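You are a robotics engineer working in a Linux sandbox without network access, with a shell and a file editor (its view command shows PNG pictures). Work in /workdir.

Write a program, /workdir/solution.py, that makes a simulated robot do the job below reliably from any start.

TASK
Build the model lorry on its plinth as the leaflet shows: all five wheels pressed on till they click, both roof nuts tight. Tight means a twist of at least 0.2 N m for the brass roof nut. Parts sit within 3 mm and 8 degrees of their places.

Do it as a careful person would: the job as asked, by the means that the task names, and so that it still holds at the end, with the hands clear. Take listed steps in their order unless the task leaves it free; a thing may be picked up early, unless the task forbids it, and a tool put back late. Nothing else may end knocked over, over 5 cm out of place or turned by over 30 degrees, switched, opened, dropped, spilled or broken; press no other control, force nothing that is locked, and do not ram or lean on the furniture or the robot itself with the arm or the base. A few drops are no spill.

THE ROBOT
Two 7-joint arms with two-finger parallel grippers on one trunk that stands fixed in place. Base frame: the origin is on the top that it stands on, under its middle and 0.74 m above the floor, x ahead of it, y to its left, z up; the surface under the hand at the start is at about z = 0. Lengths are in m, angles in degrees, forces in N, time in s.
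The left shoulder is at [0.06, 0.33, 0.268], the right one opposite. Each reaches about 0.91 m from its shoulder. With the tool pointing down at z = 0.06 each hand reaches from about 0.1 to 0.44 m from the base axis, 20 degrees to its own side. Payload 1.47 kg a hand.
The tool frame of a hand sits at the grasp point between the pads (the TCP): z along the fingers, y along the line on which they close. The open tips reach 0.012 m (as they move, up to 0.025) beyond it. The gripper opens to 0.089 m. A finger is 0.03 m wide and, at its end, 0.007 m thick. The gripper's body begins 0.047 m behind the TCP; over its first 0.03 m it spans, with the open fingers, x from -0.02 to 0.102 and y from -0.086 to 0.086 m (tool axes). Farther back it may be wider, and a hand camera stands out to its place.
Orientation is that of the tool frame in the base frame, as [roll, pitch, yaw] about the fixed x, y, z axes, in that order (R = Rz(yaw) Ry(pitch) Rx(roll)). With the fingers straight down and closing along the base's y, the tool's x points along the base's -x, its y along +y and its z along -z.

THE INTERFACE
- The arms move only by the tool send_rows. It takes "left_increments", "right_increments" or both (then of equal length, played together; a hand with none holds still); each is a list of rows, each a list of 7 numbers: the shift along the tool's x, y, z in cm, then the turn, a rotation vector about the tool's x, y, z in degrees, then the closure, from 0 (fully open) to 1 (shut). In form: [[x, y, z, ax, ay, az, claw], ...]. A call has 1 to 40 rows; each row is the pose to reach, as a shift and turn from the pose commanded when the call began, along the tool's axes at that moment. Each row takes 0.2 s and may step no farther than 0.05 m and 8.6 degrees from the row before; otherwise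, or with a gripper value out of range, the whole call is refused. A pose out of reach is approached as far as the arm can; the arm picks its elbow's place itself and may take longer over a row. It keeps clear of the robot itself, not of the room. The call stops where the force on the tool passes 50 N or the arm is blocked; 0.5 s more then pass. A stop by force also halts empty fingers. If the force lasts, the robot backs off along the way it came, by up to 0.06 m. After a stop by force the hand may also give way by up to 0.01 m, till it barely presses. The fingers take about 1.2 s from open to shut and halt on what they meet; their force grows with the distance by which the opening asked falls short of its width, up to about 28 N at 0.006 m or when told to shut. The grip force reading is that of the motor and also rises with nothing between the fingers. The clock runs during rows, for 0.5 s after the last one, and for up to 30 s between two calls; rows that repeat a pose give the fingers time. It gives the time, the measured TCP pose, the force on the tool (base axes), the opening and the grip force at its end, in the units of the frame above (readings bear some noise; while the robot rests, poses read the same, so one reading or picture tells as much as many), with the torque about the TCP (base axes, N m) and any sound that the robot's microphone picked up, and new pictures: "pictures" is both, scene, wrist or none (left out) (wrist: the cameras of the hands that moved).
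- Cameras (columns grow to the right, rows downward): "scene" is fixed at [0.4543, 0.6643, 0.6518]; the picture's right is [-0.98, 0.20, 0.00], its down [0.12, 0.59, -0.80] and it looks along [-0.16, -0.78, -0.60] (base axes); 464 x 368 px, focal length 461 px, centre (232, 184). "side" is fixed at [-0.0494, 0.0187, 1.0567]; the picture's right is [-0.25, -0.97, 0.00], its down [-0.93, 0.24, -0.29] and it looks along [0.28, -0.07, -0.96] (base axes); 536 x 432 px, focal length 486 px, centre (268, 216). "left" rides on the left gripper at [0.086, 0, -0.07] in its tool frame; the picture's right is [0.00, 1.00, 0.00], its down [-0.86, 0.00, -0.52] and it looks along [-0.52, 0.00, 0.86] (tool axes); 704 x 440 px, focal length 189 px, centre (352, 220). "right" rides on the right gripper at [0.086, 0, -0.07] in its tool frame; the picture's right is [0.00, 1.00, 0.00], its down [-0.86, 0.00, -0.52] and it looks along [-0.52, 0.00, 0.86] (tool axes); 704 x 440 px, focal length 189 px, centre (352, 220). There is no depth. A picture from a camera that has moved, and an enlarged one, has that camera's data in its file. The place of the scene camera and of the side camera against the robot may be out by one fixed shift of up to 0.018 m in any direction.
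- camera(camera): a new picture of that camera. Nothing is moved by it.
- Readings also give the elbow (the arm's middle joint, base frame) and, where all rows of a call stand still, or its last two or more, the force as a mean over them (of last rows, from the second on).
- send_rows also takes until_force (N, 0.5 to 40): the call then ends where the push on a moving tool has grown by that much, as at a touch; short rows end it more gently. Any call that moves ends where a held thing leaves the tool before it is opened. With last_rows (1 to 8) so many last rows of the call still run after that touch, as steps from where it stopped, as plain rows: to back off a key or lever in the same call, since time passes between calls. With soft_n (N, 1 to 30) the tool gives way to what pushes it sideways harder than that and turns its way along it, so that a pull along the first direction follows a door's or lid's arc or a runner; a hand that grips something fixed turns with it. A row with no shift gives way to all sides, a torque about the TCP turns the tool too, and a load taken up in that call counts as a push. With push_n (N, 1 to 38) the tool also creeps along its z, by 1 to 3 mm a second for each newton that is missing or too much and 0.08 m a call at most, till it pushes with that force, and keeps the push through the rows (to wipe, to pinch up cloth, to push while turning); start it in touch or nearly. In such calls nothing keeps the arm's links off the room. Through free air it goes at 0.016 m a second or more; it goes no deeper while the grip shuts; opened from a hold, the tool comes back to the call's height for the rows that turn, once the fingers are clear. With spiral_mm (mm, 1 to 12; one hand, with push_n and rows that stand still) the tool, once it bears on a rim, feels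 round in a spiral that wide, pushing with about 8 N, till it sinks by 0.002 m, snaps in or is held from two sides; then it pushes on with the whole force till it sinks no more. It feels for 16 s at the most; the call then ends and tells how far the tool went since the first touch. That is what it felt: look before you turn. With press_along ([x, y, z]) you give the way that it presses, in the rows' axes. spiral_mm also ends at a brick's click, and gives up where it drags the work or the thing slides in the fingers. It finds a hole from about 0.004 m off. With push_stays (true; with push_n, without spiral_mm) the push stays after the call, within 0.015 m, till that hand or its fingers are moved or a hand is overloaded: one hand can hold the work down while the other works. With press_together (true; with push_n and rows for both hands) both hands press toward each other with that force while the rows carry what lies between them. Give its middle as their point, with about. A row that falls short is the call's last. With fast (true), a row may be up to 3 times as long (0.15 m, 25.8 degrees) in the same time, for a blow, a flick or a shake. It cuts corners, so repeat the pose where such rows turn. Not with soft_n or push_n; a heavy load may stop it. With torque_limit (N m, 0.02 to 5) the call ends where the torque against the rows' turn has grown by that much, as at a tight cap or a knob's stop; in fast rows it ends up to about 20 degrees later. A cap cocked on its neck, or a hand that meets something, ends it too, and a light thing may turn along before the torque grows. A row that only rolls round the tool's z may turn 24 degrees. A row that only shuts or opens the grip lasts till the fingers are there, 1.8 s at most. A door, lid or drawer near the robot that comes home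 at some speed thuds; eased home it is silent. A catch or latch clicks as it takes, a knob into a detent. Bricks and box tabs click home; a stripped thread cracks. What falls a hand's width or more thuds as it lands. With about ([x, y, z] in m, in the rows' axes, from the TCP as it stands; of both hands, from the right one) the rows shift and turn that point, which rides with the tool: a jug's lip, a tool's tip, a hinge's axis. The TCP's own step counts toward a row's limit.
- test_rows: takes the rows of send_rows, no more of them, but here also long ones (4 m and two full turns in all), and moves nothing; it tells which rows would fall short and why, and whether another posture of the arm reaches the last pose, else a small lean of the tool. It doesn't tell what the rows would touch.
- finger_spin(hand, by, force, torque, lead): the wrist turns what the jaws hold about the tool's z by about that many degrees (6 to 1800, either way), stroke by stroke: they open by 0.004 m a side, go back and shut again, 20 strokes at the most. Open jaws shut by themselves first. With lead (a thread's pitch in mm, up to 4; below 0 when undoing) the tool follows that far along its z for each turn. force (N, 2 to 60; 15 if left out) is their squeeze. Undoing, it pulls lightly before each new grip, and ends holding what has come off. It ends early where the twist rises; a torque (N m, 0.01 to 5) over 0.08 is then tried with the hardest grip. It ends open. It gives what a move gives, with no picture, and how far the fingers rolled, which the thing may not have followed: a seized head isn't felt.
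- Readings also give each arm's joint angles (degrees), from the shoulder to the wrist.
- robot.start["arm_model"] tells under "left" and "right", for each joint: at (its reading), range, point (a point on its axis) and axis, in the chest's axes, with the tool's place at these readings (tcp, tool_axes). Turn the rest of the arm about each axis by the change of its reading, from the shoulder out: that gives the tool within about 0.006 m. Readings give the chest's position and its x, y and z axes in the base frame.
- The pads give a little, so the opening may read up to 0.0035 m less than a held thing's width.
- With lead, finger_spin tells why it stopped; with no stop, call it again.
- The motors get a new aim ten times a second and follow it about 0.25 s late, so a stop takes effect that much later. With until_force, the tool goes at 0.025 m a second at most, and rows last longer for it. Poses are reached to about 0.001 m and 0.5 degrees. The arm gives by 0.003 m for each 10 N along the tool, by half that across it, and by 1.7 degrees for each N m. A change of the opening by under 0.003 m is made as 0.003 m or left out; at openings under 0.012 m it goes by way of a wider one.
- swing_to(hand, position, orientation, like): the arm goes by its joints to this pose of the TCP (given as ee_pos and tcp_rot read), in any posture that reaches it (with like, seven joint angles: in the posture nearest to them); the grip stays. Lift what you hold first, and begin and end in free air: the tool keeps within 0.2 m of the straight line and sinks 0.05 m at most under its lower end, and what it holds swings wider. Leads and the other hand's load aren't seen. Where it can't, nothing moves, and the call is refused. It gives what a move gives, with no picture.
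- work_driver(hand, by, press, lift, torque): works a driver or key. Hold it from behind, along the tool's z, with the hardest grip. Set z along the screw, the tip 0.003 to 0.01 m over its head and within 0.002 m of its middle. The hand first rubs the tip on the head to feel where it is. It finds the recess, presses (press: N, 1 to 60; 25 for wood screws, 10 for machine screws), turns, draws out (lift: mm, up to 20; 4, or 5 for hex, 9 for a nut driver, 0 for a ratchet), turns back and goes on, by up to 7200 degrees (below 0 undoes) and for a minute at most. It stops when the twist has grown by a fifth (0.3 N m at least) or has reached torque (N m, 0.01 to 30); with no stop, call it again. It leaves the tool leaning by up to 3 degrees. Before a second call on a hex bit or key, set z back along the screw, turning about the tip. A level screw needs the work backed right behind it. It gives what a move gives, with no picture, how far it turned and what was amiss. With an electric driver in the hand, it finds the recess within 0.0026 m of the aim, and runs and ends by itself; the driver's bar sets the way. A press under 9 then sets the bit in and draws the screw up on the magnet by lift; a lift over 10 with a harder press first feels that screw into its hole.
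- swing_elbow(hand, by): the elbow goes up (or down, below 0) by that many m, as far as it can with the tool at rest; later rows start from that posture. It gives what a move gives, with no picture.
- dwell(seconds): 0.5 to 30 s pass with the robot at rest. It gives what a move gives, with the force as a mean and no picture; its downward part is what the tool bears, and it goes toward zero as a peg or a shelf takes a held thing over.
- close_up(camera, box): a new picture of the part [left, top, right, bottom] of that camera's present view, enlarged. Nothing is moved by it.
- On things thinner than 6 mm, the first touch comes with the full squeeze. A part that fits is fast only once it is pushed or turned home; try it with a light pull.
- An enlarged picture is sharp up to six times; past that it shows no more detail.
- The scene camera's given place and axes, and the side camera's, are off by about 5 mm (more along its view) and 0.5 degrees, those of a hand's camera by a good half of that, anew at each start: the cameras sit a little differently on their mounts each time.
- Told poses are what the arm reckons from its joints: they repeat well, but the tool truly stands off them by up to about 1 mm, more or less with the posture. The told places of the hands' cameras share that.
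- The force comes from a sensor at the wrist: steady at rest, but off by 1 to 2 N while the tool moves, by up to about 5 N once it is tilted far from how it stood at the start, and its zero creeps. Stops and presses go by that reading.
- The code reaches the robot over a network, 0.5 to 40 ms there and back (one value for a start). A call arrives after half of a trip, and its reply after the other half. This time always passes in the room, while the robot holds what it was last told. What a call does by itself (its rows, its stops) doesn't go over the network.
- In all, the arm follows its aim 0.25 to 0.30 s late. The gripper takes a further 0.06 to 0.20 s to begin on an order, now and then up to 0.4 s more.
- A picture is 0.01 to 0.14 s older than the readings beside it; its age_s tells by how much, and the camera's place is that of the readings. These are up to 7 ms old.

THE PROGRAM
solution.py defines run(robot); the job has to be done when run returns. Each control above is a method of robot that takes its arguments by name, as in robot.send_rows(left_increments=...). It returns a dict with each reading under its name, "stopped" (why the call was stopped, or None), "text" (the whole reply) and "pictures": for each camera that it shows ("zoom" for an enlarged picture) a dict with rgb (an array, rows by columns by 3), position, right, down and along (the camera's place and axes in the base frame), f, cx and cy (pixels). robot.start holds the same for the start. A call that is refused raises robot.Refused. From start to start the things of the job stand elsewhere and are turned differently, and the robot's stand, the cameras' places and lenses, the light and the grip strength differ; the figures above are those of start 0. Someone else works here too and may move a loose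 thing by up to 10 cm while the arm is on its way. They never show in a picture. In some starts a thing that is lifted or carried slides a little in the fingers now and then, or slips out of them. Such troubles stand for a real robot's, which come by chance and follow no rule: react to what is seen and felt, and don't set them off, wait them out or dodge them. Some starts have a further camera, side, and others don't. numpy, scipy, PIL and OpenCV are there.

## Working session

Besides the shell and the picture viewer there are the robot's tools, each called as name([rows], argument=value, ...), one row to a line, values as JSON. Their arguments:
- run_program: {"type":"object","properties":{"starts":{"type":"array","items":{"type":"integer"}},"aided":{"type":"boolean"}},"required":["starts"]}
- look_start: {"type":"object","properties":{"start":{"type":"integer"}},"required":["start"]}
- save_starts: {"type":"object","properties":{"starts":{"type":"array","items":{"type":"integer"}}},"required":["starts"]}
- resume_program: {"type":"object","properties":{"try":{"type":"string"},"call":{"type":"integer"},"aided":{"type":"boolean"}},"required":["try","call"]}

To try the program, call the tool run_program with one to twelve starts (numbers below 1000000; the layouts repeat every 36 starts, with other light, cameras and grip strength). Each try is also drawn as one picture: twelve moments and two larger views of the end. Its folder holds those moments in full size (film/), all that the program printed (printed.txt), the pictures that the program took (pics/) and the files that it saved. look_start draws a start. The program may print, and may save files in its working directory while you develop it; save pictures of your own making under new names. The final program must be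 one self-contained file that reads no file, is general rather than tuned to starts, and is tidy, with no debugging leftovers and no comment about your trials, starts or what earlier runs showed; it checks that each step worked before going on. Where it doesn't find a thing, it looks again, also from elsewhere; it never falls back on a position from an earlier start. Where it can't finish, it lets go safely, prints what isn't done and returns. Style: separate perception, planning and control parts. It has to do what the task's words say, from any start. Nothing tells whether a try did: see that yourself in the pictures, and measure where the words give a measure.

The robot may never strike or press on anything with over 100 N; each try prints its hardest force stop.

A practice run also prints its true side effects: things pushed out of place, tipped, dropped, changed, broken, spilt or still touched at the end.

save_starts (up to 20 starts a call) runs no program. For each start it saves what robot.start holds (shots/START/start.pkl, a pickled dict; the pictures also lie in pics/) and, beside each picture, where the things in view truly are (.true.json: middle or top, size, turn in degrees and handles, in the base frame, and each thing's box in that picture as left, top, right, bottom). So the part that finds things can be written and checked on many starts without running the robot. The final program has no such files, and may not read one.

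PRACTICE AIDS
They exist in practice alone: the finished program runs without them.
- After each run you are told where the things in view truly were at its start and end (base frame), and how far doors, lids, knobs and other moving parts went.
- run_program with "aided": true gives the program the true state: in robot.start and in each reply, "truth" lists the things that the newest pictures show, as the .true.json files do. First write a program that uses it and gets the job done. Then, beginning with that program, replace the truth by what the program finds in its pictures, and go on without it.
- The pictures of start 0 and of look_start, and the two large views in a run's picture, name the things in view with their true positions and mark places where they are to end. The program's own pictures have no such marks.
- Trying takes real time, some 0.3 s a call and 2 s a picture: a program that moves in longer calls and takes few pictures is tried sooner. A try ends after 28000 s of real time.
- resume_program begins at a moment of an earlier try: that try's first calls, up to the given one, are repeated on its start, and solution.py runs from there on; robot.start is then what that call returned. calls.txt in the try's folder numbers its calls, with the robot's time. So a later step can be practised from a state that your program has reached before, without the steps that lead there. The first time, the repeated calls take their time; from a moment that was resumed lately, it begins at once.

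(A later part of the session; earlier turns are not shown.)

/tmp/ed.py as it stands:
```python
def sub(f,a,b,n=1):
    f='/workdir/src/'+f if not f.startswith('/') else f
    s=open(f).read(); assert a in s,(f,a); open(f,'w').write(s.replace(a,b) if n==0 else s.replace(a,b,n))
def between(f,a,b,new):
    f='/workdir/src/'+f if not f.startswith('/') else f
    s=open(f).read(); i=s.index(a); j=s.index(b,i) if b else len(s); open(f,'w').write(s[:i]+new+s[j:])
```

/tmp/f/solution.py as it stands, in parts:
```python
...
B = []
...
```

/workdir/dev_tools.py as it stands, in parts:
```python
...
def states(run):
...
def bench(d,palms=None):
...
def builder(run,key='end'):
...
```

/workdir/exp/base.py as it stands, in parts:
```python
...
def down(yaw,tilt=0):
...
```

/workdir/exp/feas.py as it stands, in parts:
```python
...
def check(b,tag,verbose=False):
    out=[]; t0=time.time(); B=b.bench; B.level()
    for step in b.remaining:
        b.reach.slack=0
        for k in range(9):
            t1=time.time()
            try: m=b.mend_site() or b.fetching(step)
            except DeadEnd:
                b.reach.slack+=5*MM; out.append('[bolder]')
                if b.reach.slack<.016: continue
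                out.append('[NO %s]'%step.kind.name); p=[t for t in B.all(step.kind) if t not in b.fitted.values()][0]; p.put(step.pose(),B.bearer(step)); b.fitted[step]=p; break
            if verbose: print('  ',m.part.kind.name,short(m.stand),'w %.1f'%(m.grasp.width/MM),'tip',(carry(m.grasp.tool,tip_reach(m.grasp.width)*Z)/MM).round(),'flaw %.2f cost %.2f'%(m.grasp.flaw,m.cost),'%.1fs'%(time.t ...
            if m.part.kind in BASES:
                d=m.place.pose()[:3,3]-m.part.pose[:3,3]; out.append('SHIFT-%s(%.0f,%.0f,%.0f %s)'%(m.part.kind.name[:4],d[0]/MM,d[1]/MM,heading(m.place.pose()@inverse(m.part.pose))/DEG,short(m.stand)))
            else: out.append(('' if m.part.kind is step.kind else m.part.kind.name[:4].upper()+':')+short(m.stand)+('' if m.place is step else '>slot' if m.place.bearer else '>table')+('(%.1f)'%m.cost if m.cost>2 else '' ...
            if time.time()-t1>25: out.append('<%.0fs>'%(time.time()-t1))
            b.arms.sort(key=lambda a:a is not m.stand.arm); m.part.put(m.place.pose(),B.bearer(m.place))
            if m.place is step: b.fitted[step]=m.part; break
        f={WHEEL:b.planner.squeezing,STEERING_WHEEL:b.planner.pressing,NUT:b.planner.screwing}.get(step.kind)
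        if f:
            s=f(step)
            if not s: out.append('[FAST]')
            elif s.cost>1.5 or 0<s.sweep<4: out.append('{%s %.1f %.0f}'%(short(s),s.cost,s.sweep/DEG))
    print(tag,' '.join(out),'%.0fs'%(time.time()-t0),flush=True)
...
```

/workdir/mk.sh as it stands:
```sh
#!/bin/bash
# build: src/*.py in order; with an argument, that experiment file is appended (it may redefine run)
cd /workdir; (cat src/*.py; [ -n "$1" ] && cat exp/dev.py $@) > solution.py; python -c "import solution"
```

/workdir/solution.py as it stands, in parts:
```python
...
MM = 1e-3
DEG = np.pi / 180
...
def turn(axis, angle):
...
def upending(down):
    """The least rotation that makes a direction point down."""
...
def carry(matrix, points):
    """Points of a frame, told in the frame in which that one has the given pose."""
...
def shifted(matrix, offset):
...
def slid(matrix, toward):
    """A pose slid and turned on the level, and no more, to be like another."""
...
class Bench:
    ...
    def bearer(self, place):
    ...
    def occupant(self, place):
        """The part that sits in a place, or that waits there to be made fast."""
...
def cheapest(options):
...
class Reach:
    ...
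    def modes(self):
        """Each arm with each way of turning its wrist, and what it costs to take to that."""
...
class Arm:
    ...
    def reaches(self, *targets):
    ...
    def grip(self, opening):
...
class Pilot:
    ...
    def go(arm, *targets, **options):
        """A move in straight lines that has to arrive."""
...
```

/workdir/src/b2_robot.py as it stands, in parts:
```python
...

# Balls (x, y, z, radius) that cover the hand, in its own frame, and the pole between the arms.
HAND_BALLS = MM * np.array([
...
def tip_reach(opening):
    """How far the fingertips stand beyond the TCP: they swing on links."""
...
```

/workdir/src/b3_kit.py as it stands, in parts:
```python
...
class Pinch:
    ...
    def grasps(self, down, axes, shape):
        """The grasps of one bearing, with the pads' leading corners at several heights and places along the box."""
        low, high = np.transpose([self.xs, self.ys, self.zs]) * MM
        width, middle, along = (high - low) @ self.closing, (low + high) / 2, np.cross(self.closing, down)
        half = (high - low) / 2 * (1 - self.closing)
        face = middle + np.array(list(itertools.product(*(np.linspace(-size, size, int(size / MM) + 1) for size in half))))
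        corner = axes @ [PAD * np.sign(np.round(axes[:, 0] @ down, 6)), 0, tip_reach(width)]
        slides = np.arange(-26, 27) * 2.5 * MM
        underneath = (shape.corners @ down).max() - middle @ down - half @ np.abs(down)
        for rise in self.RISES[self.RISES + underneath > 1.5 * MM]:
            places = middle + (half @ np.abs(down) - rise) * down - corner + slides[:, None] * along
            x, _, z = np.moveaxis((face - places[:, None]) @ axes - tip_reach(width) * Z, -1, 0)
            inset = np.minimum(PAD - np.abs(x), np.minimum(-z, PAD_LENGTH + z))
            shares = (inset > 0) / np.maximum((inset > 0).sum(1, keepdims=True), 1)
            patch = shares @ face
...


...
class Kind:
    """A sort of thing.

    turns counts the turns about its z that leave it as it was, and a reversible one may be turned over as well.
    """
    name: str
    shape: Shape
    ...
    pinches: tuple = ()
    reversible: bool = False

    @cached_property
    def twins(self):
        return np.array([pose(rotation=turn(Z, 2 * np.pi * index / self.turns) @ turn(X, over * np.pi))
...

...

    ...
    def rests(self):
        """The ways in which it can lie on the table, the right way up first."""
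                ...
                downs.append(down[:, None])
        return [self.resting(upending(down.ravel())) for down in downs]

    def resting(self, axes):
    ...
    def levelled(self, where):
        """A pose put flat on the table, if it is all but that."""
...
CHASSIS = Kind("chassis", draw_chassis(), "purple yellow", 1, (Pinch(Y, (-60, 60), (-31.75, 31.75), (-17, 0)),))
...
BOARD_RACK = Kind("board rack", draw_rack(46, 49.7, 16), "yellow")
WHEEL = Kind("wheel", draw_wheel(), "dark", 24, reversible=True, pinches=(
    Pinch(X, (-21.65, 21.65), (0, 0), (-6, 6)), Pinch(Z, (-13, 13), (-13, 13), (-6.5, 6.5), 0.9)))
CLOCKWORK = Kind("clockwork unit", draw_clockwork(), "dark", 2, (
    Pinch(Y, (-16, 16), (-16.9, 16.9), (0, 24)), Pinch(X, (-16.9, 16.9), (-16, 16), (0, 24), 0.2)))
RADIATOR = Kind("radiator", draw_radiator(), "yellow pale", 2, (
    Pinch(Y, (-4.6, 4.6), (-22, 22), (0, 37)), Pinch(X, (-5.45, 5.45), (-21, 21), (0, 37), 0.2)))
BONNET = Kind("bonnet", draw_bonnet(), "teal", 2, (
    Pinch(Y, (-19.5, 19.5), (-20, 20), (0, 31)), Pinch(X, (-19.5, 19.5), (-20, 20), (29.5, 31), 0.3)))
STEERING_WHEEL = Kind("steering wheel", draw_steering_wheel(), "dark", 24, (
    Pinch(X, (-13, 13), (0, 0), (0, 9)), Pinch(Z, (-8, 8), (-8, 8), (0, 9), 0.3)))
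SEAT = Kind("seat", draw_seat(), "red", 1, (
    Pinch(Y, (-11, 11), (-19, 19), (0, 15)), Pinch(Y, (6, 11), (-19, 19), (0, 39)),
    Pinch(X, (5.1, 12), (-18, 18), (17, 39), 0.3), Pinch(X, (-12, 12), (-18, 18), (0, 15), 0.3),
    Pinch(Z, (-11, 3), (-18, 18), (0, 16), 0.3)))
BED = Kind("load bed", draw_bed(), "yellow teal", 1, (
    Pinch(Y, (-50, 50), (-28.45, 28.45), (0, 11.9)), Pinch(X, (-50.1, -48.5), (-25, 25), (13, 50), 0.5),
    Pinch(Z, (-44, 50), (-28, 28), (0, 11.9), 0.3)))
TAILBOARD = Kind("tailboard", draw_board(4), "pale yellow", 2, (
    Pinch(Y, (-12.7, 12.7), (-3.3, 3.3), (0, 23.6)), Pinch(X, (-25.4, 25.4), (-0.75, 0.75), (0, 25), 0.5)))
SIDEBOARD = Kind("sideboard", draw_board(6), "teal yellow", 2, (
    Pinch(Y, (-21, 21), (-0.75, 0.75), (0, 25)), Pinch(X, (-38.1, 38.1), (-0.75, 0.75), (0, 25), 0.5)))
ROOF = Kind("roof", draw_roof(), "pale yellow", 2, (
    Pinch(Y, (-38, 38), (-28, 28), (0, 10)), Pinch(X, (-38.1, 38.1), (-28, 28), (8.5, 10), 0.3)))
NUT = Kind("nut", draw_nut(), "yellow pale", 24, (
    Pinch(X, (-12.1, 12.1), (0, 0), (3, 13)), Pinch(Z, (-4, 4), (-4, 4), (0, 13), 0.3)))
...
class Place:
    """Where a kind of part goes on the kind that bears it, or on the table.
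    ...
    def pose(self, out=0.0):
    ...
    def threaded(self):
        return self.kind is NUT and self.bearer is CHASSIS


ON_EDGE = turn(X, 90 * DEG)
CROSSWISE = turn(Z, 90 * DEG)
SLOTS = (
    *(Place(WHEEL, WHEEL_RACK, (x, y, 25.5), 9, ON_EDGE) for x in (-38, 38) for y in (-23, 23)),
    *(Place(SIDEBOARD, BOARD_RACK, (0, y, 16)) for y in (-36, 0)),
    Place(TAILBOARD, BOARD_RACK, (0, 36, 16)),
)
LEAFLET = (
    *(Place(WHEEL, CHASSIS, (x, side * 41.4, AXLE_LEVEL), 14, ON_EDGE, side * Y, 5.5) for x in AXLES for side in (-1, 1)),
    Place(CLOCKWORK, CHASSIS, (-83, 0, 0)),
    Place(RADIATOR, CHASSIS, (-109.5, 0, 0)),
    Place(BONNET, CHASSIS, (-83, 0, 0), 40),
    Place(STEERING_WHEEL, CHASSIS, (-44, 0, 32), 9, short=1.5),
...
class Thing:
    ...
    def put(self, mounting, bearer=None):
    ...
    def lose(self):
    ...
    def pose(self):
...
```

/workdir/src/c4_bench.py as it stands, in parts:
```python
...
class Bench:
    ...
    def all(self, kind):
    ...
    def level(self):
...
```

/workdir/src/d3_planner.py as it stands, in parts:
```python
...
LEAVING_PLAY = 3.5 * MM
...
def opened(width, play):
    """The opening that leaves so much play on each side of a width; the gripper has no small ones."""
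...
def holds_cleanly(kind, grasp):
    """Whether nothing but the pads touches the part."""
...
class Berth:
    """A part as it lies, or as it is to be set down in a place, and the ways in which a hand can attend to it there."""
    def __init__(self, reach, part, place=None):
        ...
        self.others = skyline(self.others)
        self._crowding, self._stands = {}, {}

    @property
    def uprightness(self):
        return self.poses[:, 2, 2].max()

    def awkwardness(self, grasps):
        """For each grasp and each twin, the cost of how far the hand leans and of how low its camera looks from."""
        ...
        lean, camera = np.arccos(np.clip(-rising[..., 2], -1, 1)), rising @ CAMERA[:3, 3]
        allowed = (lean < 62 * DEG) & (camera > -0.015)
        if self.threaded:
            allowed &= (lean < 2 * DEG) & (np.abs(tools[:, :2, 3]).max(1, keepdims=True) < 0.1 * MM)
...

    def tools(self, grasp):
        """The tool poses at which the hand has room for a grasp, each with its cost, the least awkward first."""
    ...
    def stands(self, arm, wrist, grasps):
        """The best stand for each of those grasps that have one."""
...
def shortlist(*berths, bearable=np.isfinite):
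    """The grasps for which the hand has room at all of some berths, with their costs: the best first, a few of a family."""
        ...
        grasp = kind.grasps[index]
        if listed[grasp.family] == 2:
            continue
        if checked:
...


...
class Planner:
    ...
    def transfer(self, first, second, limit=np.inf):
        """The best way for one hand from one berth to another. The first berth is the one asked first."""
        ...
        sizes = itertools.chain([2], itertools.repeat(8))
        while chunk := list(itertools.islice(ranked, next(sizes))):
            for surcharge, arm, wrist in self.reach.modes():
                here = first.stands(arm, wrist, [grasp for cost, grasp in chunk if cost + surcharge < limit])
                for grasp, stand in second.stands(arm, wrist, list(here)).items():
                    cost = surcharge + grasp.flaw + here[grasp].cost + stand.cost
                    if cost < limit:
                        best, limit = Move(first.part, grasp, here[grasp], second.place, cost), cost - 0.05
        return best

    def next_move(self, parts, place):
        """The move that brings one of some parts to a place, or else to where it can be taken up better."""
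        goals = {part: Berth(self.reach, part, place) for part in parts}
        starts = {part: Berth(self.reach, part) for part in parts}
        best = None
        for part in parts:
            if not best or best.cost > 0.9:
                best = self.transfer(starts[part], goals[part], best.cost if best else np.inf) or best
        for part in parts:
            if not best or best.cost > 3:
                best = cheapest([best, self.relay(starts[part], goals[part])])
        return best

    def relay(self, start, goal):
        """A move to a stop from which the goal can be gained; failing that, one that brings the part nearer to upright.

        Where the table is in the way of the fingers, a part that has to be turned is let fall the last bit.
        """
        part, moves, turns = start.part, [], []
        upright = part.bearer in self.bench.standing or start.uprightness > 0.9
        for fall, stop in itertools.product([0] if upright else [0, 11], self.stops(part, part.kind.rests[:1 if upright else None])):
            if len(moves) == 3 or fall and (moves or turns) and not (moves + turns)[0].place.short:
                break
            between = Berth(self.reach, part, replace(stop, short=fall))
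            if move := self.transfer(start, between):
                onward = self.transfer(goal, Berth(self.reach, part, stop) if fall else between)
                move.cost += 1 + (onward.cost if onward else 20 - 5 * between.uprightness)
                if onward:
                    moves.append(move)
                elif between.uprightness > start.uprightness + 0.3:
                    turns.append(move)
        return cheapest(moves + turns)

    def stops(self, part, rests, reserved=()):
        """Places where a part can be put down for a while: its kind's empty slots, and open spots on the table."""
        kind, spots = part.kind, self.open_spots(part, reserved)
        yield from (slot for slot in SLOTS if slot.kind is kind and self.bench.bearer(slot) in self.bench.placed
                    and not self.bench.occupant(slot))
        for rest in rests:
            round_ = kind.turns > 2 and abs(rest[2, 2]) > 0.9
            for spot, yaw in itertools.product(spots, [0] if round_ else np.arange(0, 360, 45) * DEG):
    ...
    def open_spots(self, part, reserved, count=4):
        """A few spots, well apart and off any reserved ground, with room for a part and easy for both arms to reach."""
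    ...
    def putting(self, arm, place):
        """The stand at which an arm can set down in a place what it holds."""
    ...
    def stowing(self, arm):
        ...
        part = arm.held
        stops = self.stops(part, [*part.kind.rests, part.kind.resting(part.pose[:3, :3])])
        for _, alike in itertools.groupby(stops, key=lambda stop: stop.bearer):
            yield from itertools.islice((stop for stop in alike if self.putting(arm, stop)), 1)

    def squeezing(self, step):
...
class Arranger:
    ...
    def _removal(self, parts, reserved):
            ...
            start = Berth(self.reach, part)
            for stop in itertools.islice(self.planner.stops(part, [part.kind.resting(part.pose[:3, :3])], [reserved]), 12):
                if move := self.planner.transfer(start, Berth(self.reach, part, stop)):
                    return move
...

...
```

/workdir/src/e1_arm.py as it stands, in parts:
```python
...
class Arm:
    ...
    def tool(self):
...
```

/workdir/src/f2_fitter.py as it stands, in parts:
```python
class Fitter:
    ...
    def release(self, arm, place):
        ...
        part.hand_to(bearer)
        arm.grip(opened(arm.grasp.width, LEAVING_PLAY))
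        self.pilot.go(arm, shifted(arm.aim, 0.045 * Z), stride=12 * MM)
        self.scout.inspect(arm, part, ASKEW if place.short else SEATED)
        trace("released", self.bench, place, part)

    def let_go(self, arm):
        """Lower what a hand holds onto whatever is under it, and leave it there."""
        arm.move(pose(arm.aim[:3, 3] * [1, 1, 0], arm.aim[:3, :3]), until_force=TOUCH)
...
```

```bash
cd /workdir && cat src/d1_kinematics.py src/c3_room.py && cat src/b1_shapes.py | sed -n 1,139p
```

```text
# ======================================================================================
# Planning
# ======================================================================================

TRAVEL_LEVEL = 0.21
LOOKOUT_LEVEL = 0.34
FLIGHT_FLOOR = 0.17
HOVER = 0.055


class Chain:
    """An arm's chain of joints, for whole arrays of postures at once."""

    # Ways to hold the arm, by how the wrist is turned: each a typical posture and the joint that stays as it is there.
    # The elbow out to a side gets round obstacles and the wrist's stop; the wrist turned over gets nearer to the foot.
    STYLES = {0: tuple(((0, -10 - abs(swing) / 4, swing, 115, 0, 75, 0), 2) for swing in (0, 40, -40)),
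              1: (((0, -10, 0, 135, 163, -50, 0), 4),), -1: (((0, -10, 0, 135, -163, -50, 0), 4),)}
    TUCKED = {0: (0, -28, 0, 122, 0, 86), 1: (62, -24, -44, 122, 163, -77), -1: (-62, -24, 44, 122, -163, -77)}
    PARKED = np.array([0, -30, 0, 80, 0, 60, 0]) * DEG
    STRETCHED_ELBOW = 30 * DEG

    def __init__(self, start, side):
        model = start["arm_model"][side]
        chest = np.array(start["chest position"])
        self.zero = np.array(model["at"]) * DEG
        self.limits = np.array(model["range"]).T * DEG
        self.limits[0, 3] = self.STRETCHED_ELBOW
        self.points = np.array(model["point"]) + chest
        self.axes = unit(np.array(model["axis"]))
        self.tool = pose(np.array(model["tcp"]) + chest, straighten(np.transpose(model["tool_axes"])))
        self.foot = self.points[0] * [1, 1, 0]
        self.column = np.array([(*self.foot[:2], level, radius) for level, radius in (
            (0, 0.066), (0.04, 0.06), (0.08, 0.06), (0.12, 0.062), (0.17, 0.085), (0.22, 0.103), (0.28, 0.11))])

    def forward(self, postures):
        """The tool's poses, and the points and axes of the joints."""
        rotations, shifts = np.tile(np.eye(3), (len(postures), 1, 1)), np.zeros((len(postures), 3))
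        points, axes = [], []
        for point, axis, angles in zip(self.points, self.axes, (postures - self.zero).T[..., None, None]):
            points.append(rotations @ point + shifts)
            axes.append(rotations @ axis)
            cross = np.cross(np.eye(3), axis)
            rotations = rotations @ (np.eye(3) + np.sin(angles) * cross + (1 - np.cos(angles)) * (cross @ cross))
            shifts = points[-1] - rotations @ point
        frames = np.tile(np.eye(4), (len(postures), 1, 1))
        frames[:, :3, :3], frames[:, :3, 3] = rotations, shifts
        return frames @ self.tool, np.stack(points, 1), np.stack(axes, 1)

    def solve(self, tools, style):
        """Postures in one style for tool poses, and how far each keeps from the joints' limits."""
        tools = np.asarray(tools)
        postures = np.tile(np.multiply(style[0], DEG), (len(tools), 1))
        seeds = self.forward(postures)[0]
        have, want = (where[:, :2, 3] - self.foot[:2] for where in (seeds, tools))
        postures[:, 0] = wrap(np.arctan2(want[:, 1], want[:, 0]) - np.arctan2(have[:, 1], have[:, 0]))
        seeds, _, axes = self.forward(postures)
        roll = Rotation.from_matrix(tools[:, :3, :3] @ seeds[:, :3, :3].transpose(0, 2, 1)).as_rotvec()
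        postures[:, 6] = (roll * axes[:, 6]).sum(1)
        free = np.arange(7) != style[1]
        for _ in range(25):
            reached, points, axes = self.forward(postures)
            turns = Rotation.from_matrix(tools[:, :3, :3] @ reached[:, :3, :3].transpose(0, 2, 1)).as_rotvec()
            misses = np.c_[tools[:, :3, 3] - reached[:, :3, 3], turns]
            if np.abs(misses).max() < 1e-5:
                break
            slopes = np.concatenate([np.cross(axes, reached[:, None, :3, 3] - points), axes], 2)[:, free]
            steps = np.linalg.solve(slopes @ slopes.transpose(0, 2, 1) + 1e-5 * np.eye(6), slopes @ misses[..., None])
            postures[:, free] += steps[..., 0] / np.maximum(1, np.abs(steps).max(1) / 0.35)
        postures[:, 6] = wrap(postures[:, 6])
        room = np.minimum(postures - self.limits[0], self.limits[1] - postures).min(1)
        return postures, np.where(np.abs(misses).max(1) < 1e-4, room, -np.inf)

    @staticmethod
    def wrist(posture):
        """Which way the wrist is turned over, if at all. That cannot change while the hand carries something."""
        return int(np.sign(posture[4])) if abs(posture[4]) > 130 * DEG else 0

    def tucked(self, posture):
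        """The hand drawn in and up on its present bearing, with its roll kept."""
        x, y, _ = self.forward(posture[None])[0][0, :3, 3] - self.foot
        return np.r_[np.multiply(self.TUCKED[self.wrist(posture)], DEG), posture[6]] + np.arctan2(y, x) * np.eye(7)[0]

    def parked(self, posture, loaded):
        """Up and out of the way; with a load the hand stays the way up that it is."""
        return np.r_[self.tucked(posture)[:6] if loaded else self.PARKED[:6], np.clip(posture[6], -2.5, 2.5)]

    def balls(self, postures):
        """Balls that cover the moving arm: their centres for each posture, their radii, and how many lie inboard."""
        tools, points, axes = self.forward(postures)
        upper = [points[:, 0] + share * (points[:, 2] - points[:, 0]) for share in (0.35, 0.7)]
        elbow = [points[:, 3] + aside * axes[:, 3] for aside in (-0.065, 0, 0.065)]
        backward = axes[:, 4] * np.sign(self.axes[4] @ (self.points[3] - self.points[4]))
        fore = [points[:, 4] + back * backward for back in (0.28, 0.21, 0.14, 0.07, 0)]
        hand = HAND_BALLS[:, :3] @ tools[:, :3, :3].transpose(0, 2, 1) + tools[:, None, :3, 3]
        radii = np.r_[0.07, 0.06, 0.068, 0.08, 0.068, 0.055, 0.05, 0.045, 0.045, 0.05, HAND_BALLS[:, 3]]
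        return np.concatenate([np.stack(upper + elbow + fore, 1), hand], 1), radii, 8


class Room:
    """What stands round the kit, as a map of heights that every glimpse of bare table cuts down."""

    CELL = 0.0125
    CORNER = np.array([-0.45, -1.25, 0.0])
    CELLS = (120, 184, 72)
    TALLEST = 0.28

    def __init__(self):
        self.spots = self.CORNER + np.moveaxis(np.indices(self.CELLS[:2] + (1,)), 0, -1)[:, :, 0] * self.CELL
        self.heights = np.full(self.CELLS[:2], self.TALLEST)
        self.field = None

    def carve(self, view, free):
        """Lower the map under every ray that ends on one of the free pixels."""
        for level in np.arange(0, self.TALLEST, self.CELL):
            points = self.spots + level * Z
            seen = cv2.remap(free.astype(np.uint8), view.project(points).astype(np.float32), None, cv2.INTER_NEAREST)
            seen = (seen > 0) & (unit(points - view.camera[:3, 3])[..., 2] < -0.4)
            self.heights[seen] = np.minimum(self.heights[seen], level)

    def clear(self, points, margin):
        """Take off the map a thing that is known better, given points all over it."""
        outline = cv2.convexHull(np.rint((points - self.CORNER)[:, 1::-1] / self.CELL).astype(np.int32))
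        footprint = cv2.fillConvexPoly(np.zeros(self.CELLS[:2], np.uint8), outline, 1)
        self.heights[ndimage.distance_transform_edt(footprint == 0) * self.CELL <= margin] = 0

    def top(self):
        """The table top's cells, and those behind it where the robot stands; beyond them are the walls."""
        labels, _ = ndimage.label(self.heights == 0)
        sizes = np.bincount(labels.ravel())
        cells = np.argwhere((labels > 0) & (sizes[labels] > 60))
        cells = np.vstack([cells, cells * [0, 1]])[:, ::-1].astype(np.int32)
        return cv2.fillConvexPoly(np.zeros(self.CELLS[:2], np.uint8), cv2.convexHull(cells), 1) > 0

    def settle(self):
        """Work out how far each place is from the room. Where the robot stands there is nothing but the robot."""
        robot = np.linalg.norm(self.spots[:, :, None] - FEET, axis=-1).min(-1) < 0.1
        heights = np.where(robot | (self.spots[..., 0] < 0.03), 0, ndimage.grey_opening(self.heights, 2))
        heights = np.where(self.top(), heights, np.inf)
        solid = np.arange(self.CELLS[2]) * self.CELL < heights[..., None] - 1e-6
        self.field = (ndimage.distance_transform_edt(~solid) - 0.5) * self.CELL

    def open_spots(self, radius):
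        """Spots before the robot with the table top seen for so far round them, and room for a hand above."""
        inside = ndimage.distance_transform_edt((self.heights == 0) & self.top()) * self.CELL
        roomy = (inside > radius) & (self.clearance(self.spots + 0.1 * Z) > 0.11) & (self.spots[..., 0] > 0.1 + radius)
        return self.spots[roomy]

    def crest(self, point, within):
        """The nearest spot, if any is so near to a point, that is mapped as tall only because it was not seen."""
        spots = self.spots[(self.heights == self.TALLEST) & (self.clearance(self.spots + 0.1 * Z) < 0) & self.top()]
        distances = np.linalg.norm((spots - point)[:, :2], axis=1)
        return spots[distances.argmin()] if distances.min(initial=np.inf) < within else None

    def clearance(self, points):
        if self.field is None:
            return np.full(points.shape[:-1], 1.0)
        cells = np.moveaxis((points - self.CORNER) / self.CELL, -1, 0)
        return ndimage.map_coordinates(self.field, cells, order=1, mode="nearest")


# ======================================================================================
# The kit
# ======================================================================================
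# The chassis frame lies in the middle of the deck's top, x toward the tail.

PITCH = 12.7
DECK = 56 * MM
AXLES = (-82.9, 70.1)
AXLE_LEVEL = -11
DECK_PINS = ((-109.5, -12.7), (-109.5, 12.7), (-94, 0), (-72, 0), (-11, -11), (-11, 11), (45.5, 0), (81.5, 0))
PILLARS = ((-27, -26), (-27, 26))


def grid(count):
    return (np.arange(count) - (count - 1) / 2) * PITCH


def draw_chassis():
    shape = Shape(2.0)
    shape.box((-116, 116), (-31.75, 31.75), (-17, 0))
    shape.box((-128, 128), (-55, 55), (-56, -42.6), trim=4)
    for x, y in itertools.product(grid(18), grid(5)):
        shape.ring((x, y, 0), 2.03)
    for x, y in DECK_PINS:
        shape.rod((x, y, 0), 2, (0, 10), rims=(False, False))
    shape.box((-61.35, -59.85), (-25.4, 25.4), (0, 27.7), trim=2)
    shape.rod((-44, 0, 0), 3.25, (0, 32))
    shape.rod((-44, 0, 0), 2, (32, 40), rims=(False, False))
    for x, y in PILLARS:
        shape.rod((x, y, 0), 4.45, (0, 66.3))
        shape.rod((x, y, 0), 2.9, (66.3, 76.5), rims=(False, False))
    for x, side in itertools.product(AXLES, (-1, 1)):
        shape.rod((x, 0, AXLE_LEVEL), 4.85, (side * 31.75, side * 34.7), axis=1)
        shape.rod((x, 0, AXLE_LEVEL), 2, (side * 34.7, side * 48.5), axis=1, rims=(False, False))
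    return shape


def draw_wheel():
    shape = Shape(1.0)
    shape.rod((0, 0, 0), 21.6, (-4.7, 4.7))
    shape.rod((0, 0, 0), 19.6, (-6.5, 6.5))
    for side, radius in itertools.product((-1, 1), (15.55, 4.45, 2.75)):
        shape.ring((0, 0, side * 6.5), radius)
    return shape


def draw_clockwork():
    shape = Shape(1.0)
    shape.box((-16.9, 16.9), (-16.9, 16.9), (22.4, 24), trim=3)
    shape.box((-16.9, 16.9), (-16.9, 16.9), (0, 1.6), trim=3)
    shape.rod((0, 0, 0), 13, (1.6, 22.4), rims=(False, False))
    shape.rod((0, 0, 0), 2.5, (24, 35.3))
    shape.ring((0, 0, 37), 1.2)
    for side in (-1, 1):
        shape.ring((side * 11, 0, 24), 2.5)
    return shape


def draw_radiator():
    shape = Shape(1.0)
    shape.box((-5.45, 5.45), (-22, 22), (0, 38), bevel=0.83, trim=1.5)
    shape.rod((0, 0, 0), 3.15, (38, 41.8))
    return shape


def draw_bonnet():
    shape = Shape(1.0)
    shape.box((-19.5, 19.5), (-20, 20), (29.5, 31))
    for side in (-1, 1):
        shape.box((-19.5, 19.5), (side * 18.5, side * 20), (0, 29.5))
    for x, y in itertools.product(grid(3), grid(3)):
        shape.ring((x, y, 31), 2.1 if x or y else 3.2)
    return shape


def draw_steering_wheel():
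    shape = Shape(1.0)
    shape.rod((0, 0, 0), 13, (0, 9))
    for radius in (10.2, 6.45, 2.75):
        shape.ring((0, 0, 9), radius)
    return shape


def draw_seat():
    shape = Shape(1.0)
    shape.box((-12, 12), (-19, 19), (0, 16), bevel=1.28, trim=2)
    shape.box((5.1, 12), (-19, 19), (16, 40.3), bevel=1.28, trim=2)
    for side in (-1, 1):
        shape.ring((-2.9, side * 11, 16), 2.95)
    return shape


def draw_bed():
    shape = Shape(1.2)
    shape.box((-50.9, 50.9), (-28.45, 28.45), (0, 11.9))
    shape.box((-50.1, -48.5), (-25.3, 25.3), (11.9, 50), trim=2)
    for side in (-1, 1):
        for x, y in ((side * 18, 0), (-31.4, side * 23), (19.4, side * 23), (44, side * 12.7)):
            shape.ring((x, y, 11.9), 2.6)
    return shape


def draw_board(columns):
    half = columns * PITCH / 2
    shape = Shape(1.0)
    shape.box((-half, half), (-0.75, 0.75), (0, 25.3), trim=2.5)
    for side in (-1, 1):
        shape.rod((side * (half - PITCH), 0, 0), 3.3, (0, 23.6))
        shape.rod((side * (half - PITCH), 0, 0), 2, (-10, 0), rims=(False, False))
        for x, z in itertools.product(grid(columns), 12.7 + grid(2)):
            shape.ring((x, side * 0.75, z), 2.1, axis=1)
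    return shape


def draw_roof():
    shape = Shape(1.2)
    shape.box((-38.1, 38.1), (-28, 28), (8.5, 10))
    for side in (-1, 1):
        shape.box((-38.1, 38.1), (side * 26.5, side * 28), (0, 8.5))
        shape.ring((side * 26, 0, 10), 3.4)
    for x, y in itertools.product(grid(6), grid(4)):
        shape.ring((x, y, 10), 2.05)
    return shape


def draw_nut():
    shape = Shape(0.8)
    shape.rod((0, 0, 0), 12.1, (3, 13))
    shape.rod((0, 0, 0), 6, (0, 3), rims=(False, False))
    shape.ring((0, 0, 13), 3.25)
    return shape


def draw_rack(half_x, half_y, height):
    shape = Shape(1.5)
    shape.box((-half_x, half_x), (-half_y, half_y), (0, height), trim=3)
    return shape
```

```bash
cd /workdir && export OMP_NUM_THREADS=1 && cat > /tmp/e4.py <<'EOF'
import sys; sys.path.insert(0,'/workdir')
from ed import sub, between
sub('d1_kinematics.py','''        self.tool = pose(np.array(model["tcp"])''','''        self.crosses = np.cross(np.eye(3), self.axes[:, None])
        self.tool = pose(np.array(model["tcp"])''')
sub('d1_kinematics.py','''        for point, axis, angles in zip(self.points, self.axes, (postures - self.zero).T[..., None, None]):
            points.append(rotations @ point + shifts)
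            axes.append(rotations @ axis)
            cross = np.cross(np.eye(3), axis)
            rotations = rotations @ (np.eye(3) + np.sin(angles) * cross + (1 - np.cos(angles)) * (cross @ cross))
''','''        angles, crosses = (postures - self.zero).T[..., None, None], self.crosses[:, None]
        turns = np.eye(3) + np.sin(angles) * crosses + (1 - np.cos(angles)) * (crosses @ crosses)
        for point, axis, turned in zip(self.points, self.axes, turns):
            points.append(rotations @ point + shifts)
            axes.append(rotations @ axis)
            rotations = rotations @ turned
''')
# kit
sub('b3_kit.py','''        for rise in self.RISES[self.RISES + underneath > 1.5 * MM]:
''','''        for rise in np.unique(np.maximum(self.RISES, 1.6 * MM - underneath)):
''')
sub('b3_kit.py','''    turns counts the turns about its z that leave it as it was, and a reversible one may be turned over as well.
''','''    turns counts the turns about its z that leave it as it was, and a reversible one may be turned over as well.
    up is the direction in it that points up on the lorry.
''')
sub('b3_kit.py','''    reversible: bool = False

''','''    reversible: bool = False
    up: tuple = (0, 0, 1)

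''')
sub('b3_kit.py','''        return [self.resting(upending(down.ravel())) for down in downs]
''','''        return sorted((self.resting(upending(down.ravel())) for down in downs), key=self.uprightness, reverse=True)

    @cached_property
    def tips(self):
        """Ways of standing it on an edge from which it falls the right way up."""
        def height(axis, tilt):
            return carry(self.resting(turn(axis, tilt * DEG) @ self.rests[0][:3, :3]), self.shape.balance)[2]

        return [self.resting(turn(axis, tilt * DEG) @ self.rests[0][:3, :3]) for tilt in (30, 60) for axis in (X, Y, -X, -Y)
                if np.diff([height(axis, angle) for angle in range(0, tilt + 11, 10)]).min() > 0]

    def uprightness(self, where):
        return ((where @ self.twins)[:, 2, :3] @ self.up).max()
''')
sub('b3_kit.py','''"dark", 24, reversible=True, pinches=(''','''"dark", 24, reversible=True, up=(0, 1, 0), pinches=(''')
sub('b3_kit.py','''        return self.kind is NUT and self.bearer is CHASSIS
''','''        return self.kind is NUT and self.bearer is CHASSIS

    @property
    def rough(self):
        """Whether the part is left to find its own rest on the table."""
        return self.short and not self.bearer
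''')
# planner
sub('d3_planner.py','''        self._crowding, self._stands = {}, {}

    @property
    def uprightness(self):
        return self.poses[:, 2, 2].max()
''','''        self.uprightness = part.kind.uprightness(where)
        self.out_of_reach = set()
        self._crowding, self._stands = {}, {}
''')
sub('d3_planner.py','''        allowed = (lean < 62 * DEG) & (camera > -0.015)
''','''        lowest = (rising @ HAND_CORNERS.T).min(-1) + tools[:, :, 3] @ self.poses[:, 2].T
        allowed = (lean < 62 * DEG) & (lowest > 0) & ((camera > -0.015) | bool(self.place and self.place.rough))
''')
sub('d3_planner.py','''        if listed[grasp.family] == 2:
''','''        if listed[grasp.family] == 2 or grasp.family in berths[0].out_of_reach:
''')
sub('b2_robot.py','''# Balls (x, y, z, radius)''','''# The corners that come lowest where the hand leans: those of the camera and of the back of the gripper.
HAND_CORNERS = MM * np.array([(108, 0, -62), (108, 0, -100), (-55, 0, -78)])

# Balls (x, y, z, radius)''')
sub('d3_planner.py','''        while chunk := list(itertools.islice(ranked, next(sizes))):
            for surcharge, arm, wrist in self.reach.modes():
                here = first.stands(arm, wrist, [grasp for cost, grasp in chunk if cost + surcharge < limit])
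''','''        while chunk := list(itertools.islice(ranked, next(sizes))):
            unreached = {grasp.family for cost, grasp in chunk if limit == np.inf}
            for surcharge, arm, wrist in self.reach.modes():
                here = first.stands(arm, wrist, [grasp for cost, grasp in chunk if cost + surcharge < limit])
                unreached -= {grasp.family for grasp in here}
''')
sub('d3_planner.py','''second.place, cost), cost - 0.05
''','''second.place, cost), cost - 0.05
            first.out_of_reach |= unreached
''')
between('d3_planner.py','''    def next_move(self, parts, place):''','''    def open_spots(''','''    def next_move(self, parts, place):
        """The move that brings one of some parts to a place, or else to where it can be taken up better."""
        pairs = [(Berth(self.reach, part), Berth(self.reach, part, place)) for part in parts]
        upright = [(start, goal) for start, goal in pairs if start.uprightness > 0.9]
        best = None
        for start, goal in upright:
            if not best or best.cost > 0.9:
                best = self.transfer(start, goal, best.cost if best else np.inf) or best
        for start, goal in upright:
            if not best or best.cost > 3:
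                best = cheapest([best, self.relay(start, goal)])
        for start, goal in pairs:
            if (start, goal) not in upright:
                best = best or self.righting(start) or self.transfer(start, goal) or self.shuffling(start)
        return best

    def relay(self, start, goal):
        """A move to a stop from which the goal can be gained."""
        part, moves = start.part, []
        for move, between in self._stopovers(start, [*self.slots(part), *self.stops(part, part.kind.rests[:1])]):
            if onward := self.transfer(goal, between):
                moves.append(replace(move, cost=move.cost + 1 + onward.cost))
            if len(moves) == 3:
                break
        return cheapest(moves)

    def righting(self, start):
        """A move that leaves a fallen part in a slot, or nearer to upright.

        Where the hand cannot turn so far, or the table is in its way, the part is left to tip or fall the last bit.
        """
        part, kind = start.part, start.part.kind
        better = [rest for rest in kind.rests if kind.uprightness(rest) > start.uprightness + 0.3]
        tips = kind.tips if better else []
        for stops in (self.slots(part), *(self.stops(part, [rest]) for rest in better),
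                      self.stops(part, tips, fall=1), self.stops(part, better + tips, fall=11)):
            if best := cheapest(move for move, _ in itertools.islice(self._stopovers(start, stops), 4)):
                return best
        return None

    def shuffling(self, start):
        """A move that lays a fallen part elsewhere and turned otherwise, so that it can be righted."""
        stopovers = self._stopovers(start, self.stops(start.part, start.part.kind.rests))
        return next((move for move, between in itertools.islice(stopovers, 24) if self.righting(between)), None)

    def _stopovers(self, start, stops):
        """The moves from a berth to those of some stops that can be reached, each with the berth that it leads to."""
        for stop in stops:
            between = Berth(self.reach, start.part, stop)
            if move := self.transfer(start, between):
                yield move, between

    def slots(self, part):
        """The empty slots in the racks that a part fits."""
        return (slot for slot in SLOTS if slot.kind is part.kind and self.bench.bearer(slot) in self.bench.placed
                and not self.bench.occupant(slot))

    def stops(self, part, rests, reserved=(), fall=0):
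        """Places on open spots of the table where a part can be put down for a while, or let fall (mm)."""
        kind, spots = part.kind, self.open_spots(part, reserved)
        for rest in rests:
            yaws = np.arange(0, 360 / (kind.turns if abs(rest[2, 2]) > 0.9 else 1), 45) * DEG
            for spot, yaw in itertools.product(spots, yaws):
                where = pose(spot, turn(Z, yaw)) @ shifted(rest, -carry(rest, kind.shape.middle) * [1, 1, 0])
                yield Place(kind, None, where[:3, 3] / MM, 3 + fall, where[:3, :3], short=fall)

''')
sub('d3_planner.py','''        stops = self.stops(part, [*part.kind.rests, part.kind.resting(part.pose[:3, :3])])
        for _, alike in itertools.groupby(stops, key=lambda stop: stop.bearer):
            yield from itertools.islice((stop for stop in alike if self.putting(arm, stop)), 1)
''','''        for stops in (self.slots(part), self.stops(part, [*part.kind.rests, part.kind.resting(part.pose[:3, :3])])):
            yield from itertools.islice((stop for stop in stops if self.putting(arm, stop)), 1)
''')
sub('d3_planner.py','''            for stop in itertools.islice(self.planner.stops(part, [part.kind.resting(part.pose[:3, :3])], [reserved]), 12):
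''','''            stops = self.planner.stops(part, [part.kind.resting(part.pose[:3, :3])], [reserved])
            for stop in itertools.islice(stops, 12):
''')
sub('f2_fitter.py','''        arm.grip(opened(arm.grasp.width, LEAVING_PLAY))
        self.pilot.go(arm, shifted(arm.aim, 0.045 * Z), stride=12 * MM)
''','''        arm.grip(opened(arm.grasp.width, LEAVING_PLAY))
        if place.rough:
            part.lose()
            back = arm.aim @ pose(-0.06 * Z)
            return arm.reaches(back) and self.pilot.go(arm, back, stride=8 * MM)
        self.pilot.go(arm, shifted(arm.aim, 0.045 * Z), stride=12 * MM)
''')
sub('/workdir/exp/feas.py','''m.part.put(m.place.pose(),B.bearer(m.place))
''','''m.part.put(m.place.pose(),B.bearer(m.place))
            if m.place.rough:
                out[-1]+='~%d'%m.place.short; kd=m.part.kind; w=m.part.pose
                r=kd.rests[0] if kd.levelled(w) is w else kd.levelled(w); m.part.put(slid(r,w))
''')
EOF
python /tmp/e4.py && ./mk.sh && python - <<'EOF'
from solution import *
for k in (WHEEL,CLOCKWORK,RADIATOR,BONNET,STEERING_WHEEL,SEAT,BED,TAILBOARD,SIDEBOARD,ROOF,NUT):
    print(k.name,len(k.grasps),[r[2,:3].round(1).tolist() for r in k.rests],len(k.tips))
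EOF
(timeout 500 python -m exp.rests 034_start20 0 4 5 6 7 > /tmp/r1.txt 2>&1 & timeout 500 python -m exp.rests 034_start20 8 9 10 11 13 14 > /tmp/r2.txt 2>&1; wait); cat /tmp/r1.txt /tmp/r2.txt
```

```text
wheel 874 [[1.0, 0.0, 0.0], [0.0, 0.0, 1.0]] 0
clockwork unit 5058 [[0.0, 0.0, 1.0], [1.0, 0.0, 0.0], [0.0, 1.0, 0.0], [0.6, 0.0, -0.8], [0.0, 0.6, -0.8]] 4
radiator 4804 [[0.0, 0.0, 1.0], [1.0, 0.0, 0.0], [0.0, 1.0, 0.0]] 2
bonnet 3605 [[0.0, 0.0, 1.0], [1.0, 0.0, 0.0], [0.0, 1.0, 0.0], [-0.0, 0.0, -1.0]] 4
steering wheel 896 [[0.0, 0.0, 1.0], [1.0, 0.0, 0.0], [-0.0, 0.0, -1.0]] 8
seat 19424 [[0.0, 0.0, 1.0], [0.0, 1.0, 0.0], [-0.0, -1.0, 0.0], [-1.0, 0.0, 0.0], [0.8, 0.0, -0.6]] 3
load bed 22612 [[0.0, 0.0, 1.0], [0.0, 1.0, 0.0], [-0.0, -1.0, 0.0], [-0.4, 0.0, -0.9]] 8
tailboard 3276 [[0.0, 1.0, 0.0]] 8
sideboard 3982 [[0.0, 1.0, 0.0]] 8
roof 2864 [[0.0, 0.0, 1.0], [-0.0, 0.0, -1.0]] 8
nut 693 [[0.0, 0.0, 1.0], [1.0, 0.0, 0.0], [-0.0, 0.0, -1.0]] 8
wheel rest [1. 0. 0.] r15 7s
wheel rest [0. 0. 1.] r60>slot(2.7) l 5s
clockwork unit rest [0. 0. 1.] l 2s
clockwork unit rest [1. 0. 0.] r>table~1 l 2s
clockwork unit rest [0. 1. 0.] r30>table(2.9) l 1s
clockwork unit rest [ 0.6  0.  -0.8] r7^>table r30>table(2.6) l 2s
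clockwork unit rest [ 0.   0.6 -0.8] r47>table(3.4) r30>table(2.6) l 2s
radiator rest [0. 0. 1.] l15 2s
radiator rest [1. 0. 0.] l>table r30>table(3.1) r30 7s
radiator rest [0. 1. 0.] r60>table(2.4) l15 2s
bonnet rest [0. 0. 1.] l 1s
bonnet rest [1. 0. 0.] r60>table(2.3) l 1s
bonnet rest [0. 1. 0.] l60>table(2.5) l 1s
bonnet rest [-0.  0. -1.] r60>table(2.3) r30>table(2.2) l 2s
steering wheel rest [0. 0. 1.] l15 1s
steering wheel rest [1. 0. 0.] r60^>table~1 l 1s
steering wheel rest [-0.  0. -1.] r60>table(2.7)~11 l>table~1 l 6s
seat rest [0. 0. 1.] r 2s
seat rest [0. 1. 0.] r60>table(2.6) r 1s
seat rest [-0. -1.  0.] r^>table~1 r 6s
seat rest [-1.  0.  0.] r60>table(2.3) r 1s
seat rest [ 0.8  0.  -0.6] r5>table <38s> r35>table(2.9)~1 r 45s
load bed rest [0. 0. 1.] r 3s
load bed rest [0. 1. 0.] l30>table(3.1)~1 l 14s
load bed rest [-0. -1.  0.] l30>table(3.6) l 1s
load bed rest [-0.4  0.  -0.9] r39>table(2.6)~1 r 9s
tailboard rest [0. 1. 0.] [bolder] [bolder] [bolder] [bolder] [NO tailboard] 11s
sideboard rest [0. 1. 0.] [bolder] [bolder] [bolder] [bolder] [NO sideboard] 12s
roof rest [0. 0. 1.] l 0s
roof rest [-0.  0. -1.] r>table r60>table(4.3)~1 r 11s
nut rest [0. 0. 1.] r 0s
nut rest [1. 0. 0.] r30>table(3.9) r 1s
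nut rest [-0.  0. -1.] r60>table(2.5)~11 r30>table(3.1) r 4s
```

```bash
cd /workdir && export OMP_NUM_THREADS=1 && sed -i 's/self.stops(part, better + tips, fall=11)/self.stops(part, tips + better, fall=11)/' src/d3_planner.py && ./mk.sh && cat > exp/t.py <<'EOF'
from lab import *
import dev_tools as D
run='034_start20'; S=D.states(run); keys={len(d['fitted']):k for k,d in S.items() if k!='end'}
n,i=int(sys.argv[1]),int(sys.argv[2])
step=LEAFLET[n]; rest=step.kind.rests[i]
b=D.builder(run,keys[n]); B=b.bench; B.level()
part=[p for p in B.all(step.kind) if p not in b.fitted.values()][0]
spot=b.planner.open_spots(part,())[1]; print(spot, len(step.kind.grasps))
part.put(pose(spot,turn(Z,1.0))@rest)
s=Berth(b.reach,part); g=Berth(b.reach,part,next(b.planner.slots(part)))
for c,gr in shortlist(s):
    st=[(a.side[0],w) for _,a,w in b.reach.modes() if s.stands(a,w,[gr])]
    print('%.2f'%c,'w %.1f'%(gr.width/MM),gr.tool[:3,2].round(2),gr.tool[:3,0].round(2),(carry(gr.tool,tip_reach(gr.width)*Z)/MM).round(),st,'goal',[round(c,1) for _,c in g.tools(gr)],[(a.side[0],w) for _,a,w in b.reach.modes() if g.stands(a,w,[gr])])
A=s.awkwardness(part.kind.grasps).min(1)+g.awkwardness(part.kind.grasps).min(1)
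print(np.isfinite(A).sum(), Counter((round(gr.width/MM),any(s.tools(gr)),any(g.tools(gr)),holds_cleanly(part.kind,gr)) for a,gr in zip(A,part.kind.grasps) if a<np.inf))
EOF
timeout 300 python -m exp.t 11 0 | cut -c1-400
```

```text
[0.2  0.05 0.  ] 3982
1.12 w 76.2 [ 0. -1.  0.] [-0.  0.  1.] [ 0. -2. 12.] [('r', 0), ('l', 0), ('r', -1), ('l', -1)] goal [] []
1.12 w 76.2 [ 0. -1.  0.] [ 0.  0. -1.] [ 0. -2. 12.] [('r', 0), ('l', 0), ('r', -1), ('l', -1)] goal [] []
1.16 w 76.2 [ 0. -1.  0.] [-0.  0.  1.] [ 0. -2.  5.] [('r', 0), ('l', 0), ('r', -1), ('l', -1)] goal [] []
1.16 w 76.2 [ 0. -1.  0.] [ 0.  0. -1.] [ 0. -2.  5.] [('r', 0), ('l', 0), ('r', -1), ('l', -1)] goal [] []
2.39 w 76.2 [0.   0.5  0.87] [ 0.   -0.87  0.5 ] [  0. -12.  15.] [('r', 0)] goal [] []
2.41 w 76.2 [0.   0.5  0.87] [ 0.   -0.87  0.5 ] [  0. -12.  13.] [('r', 0)] goal [] []
66 Counter({(76, False, True, np.True_): 48, (76, False, False, np.True_): 18})
```

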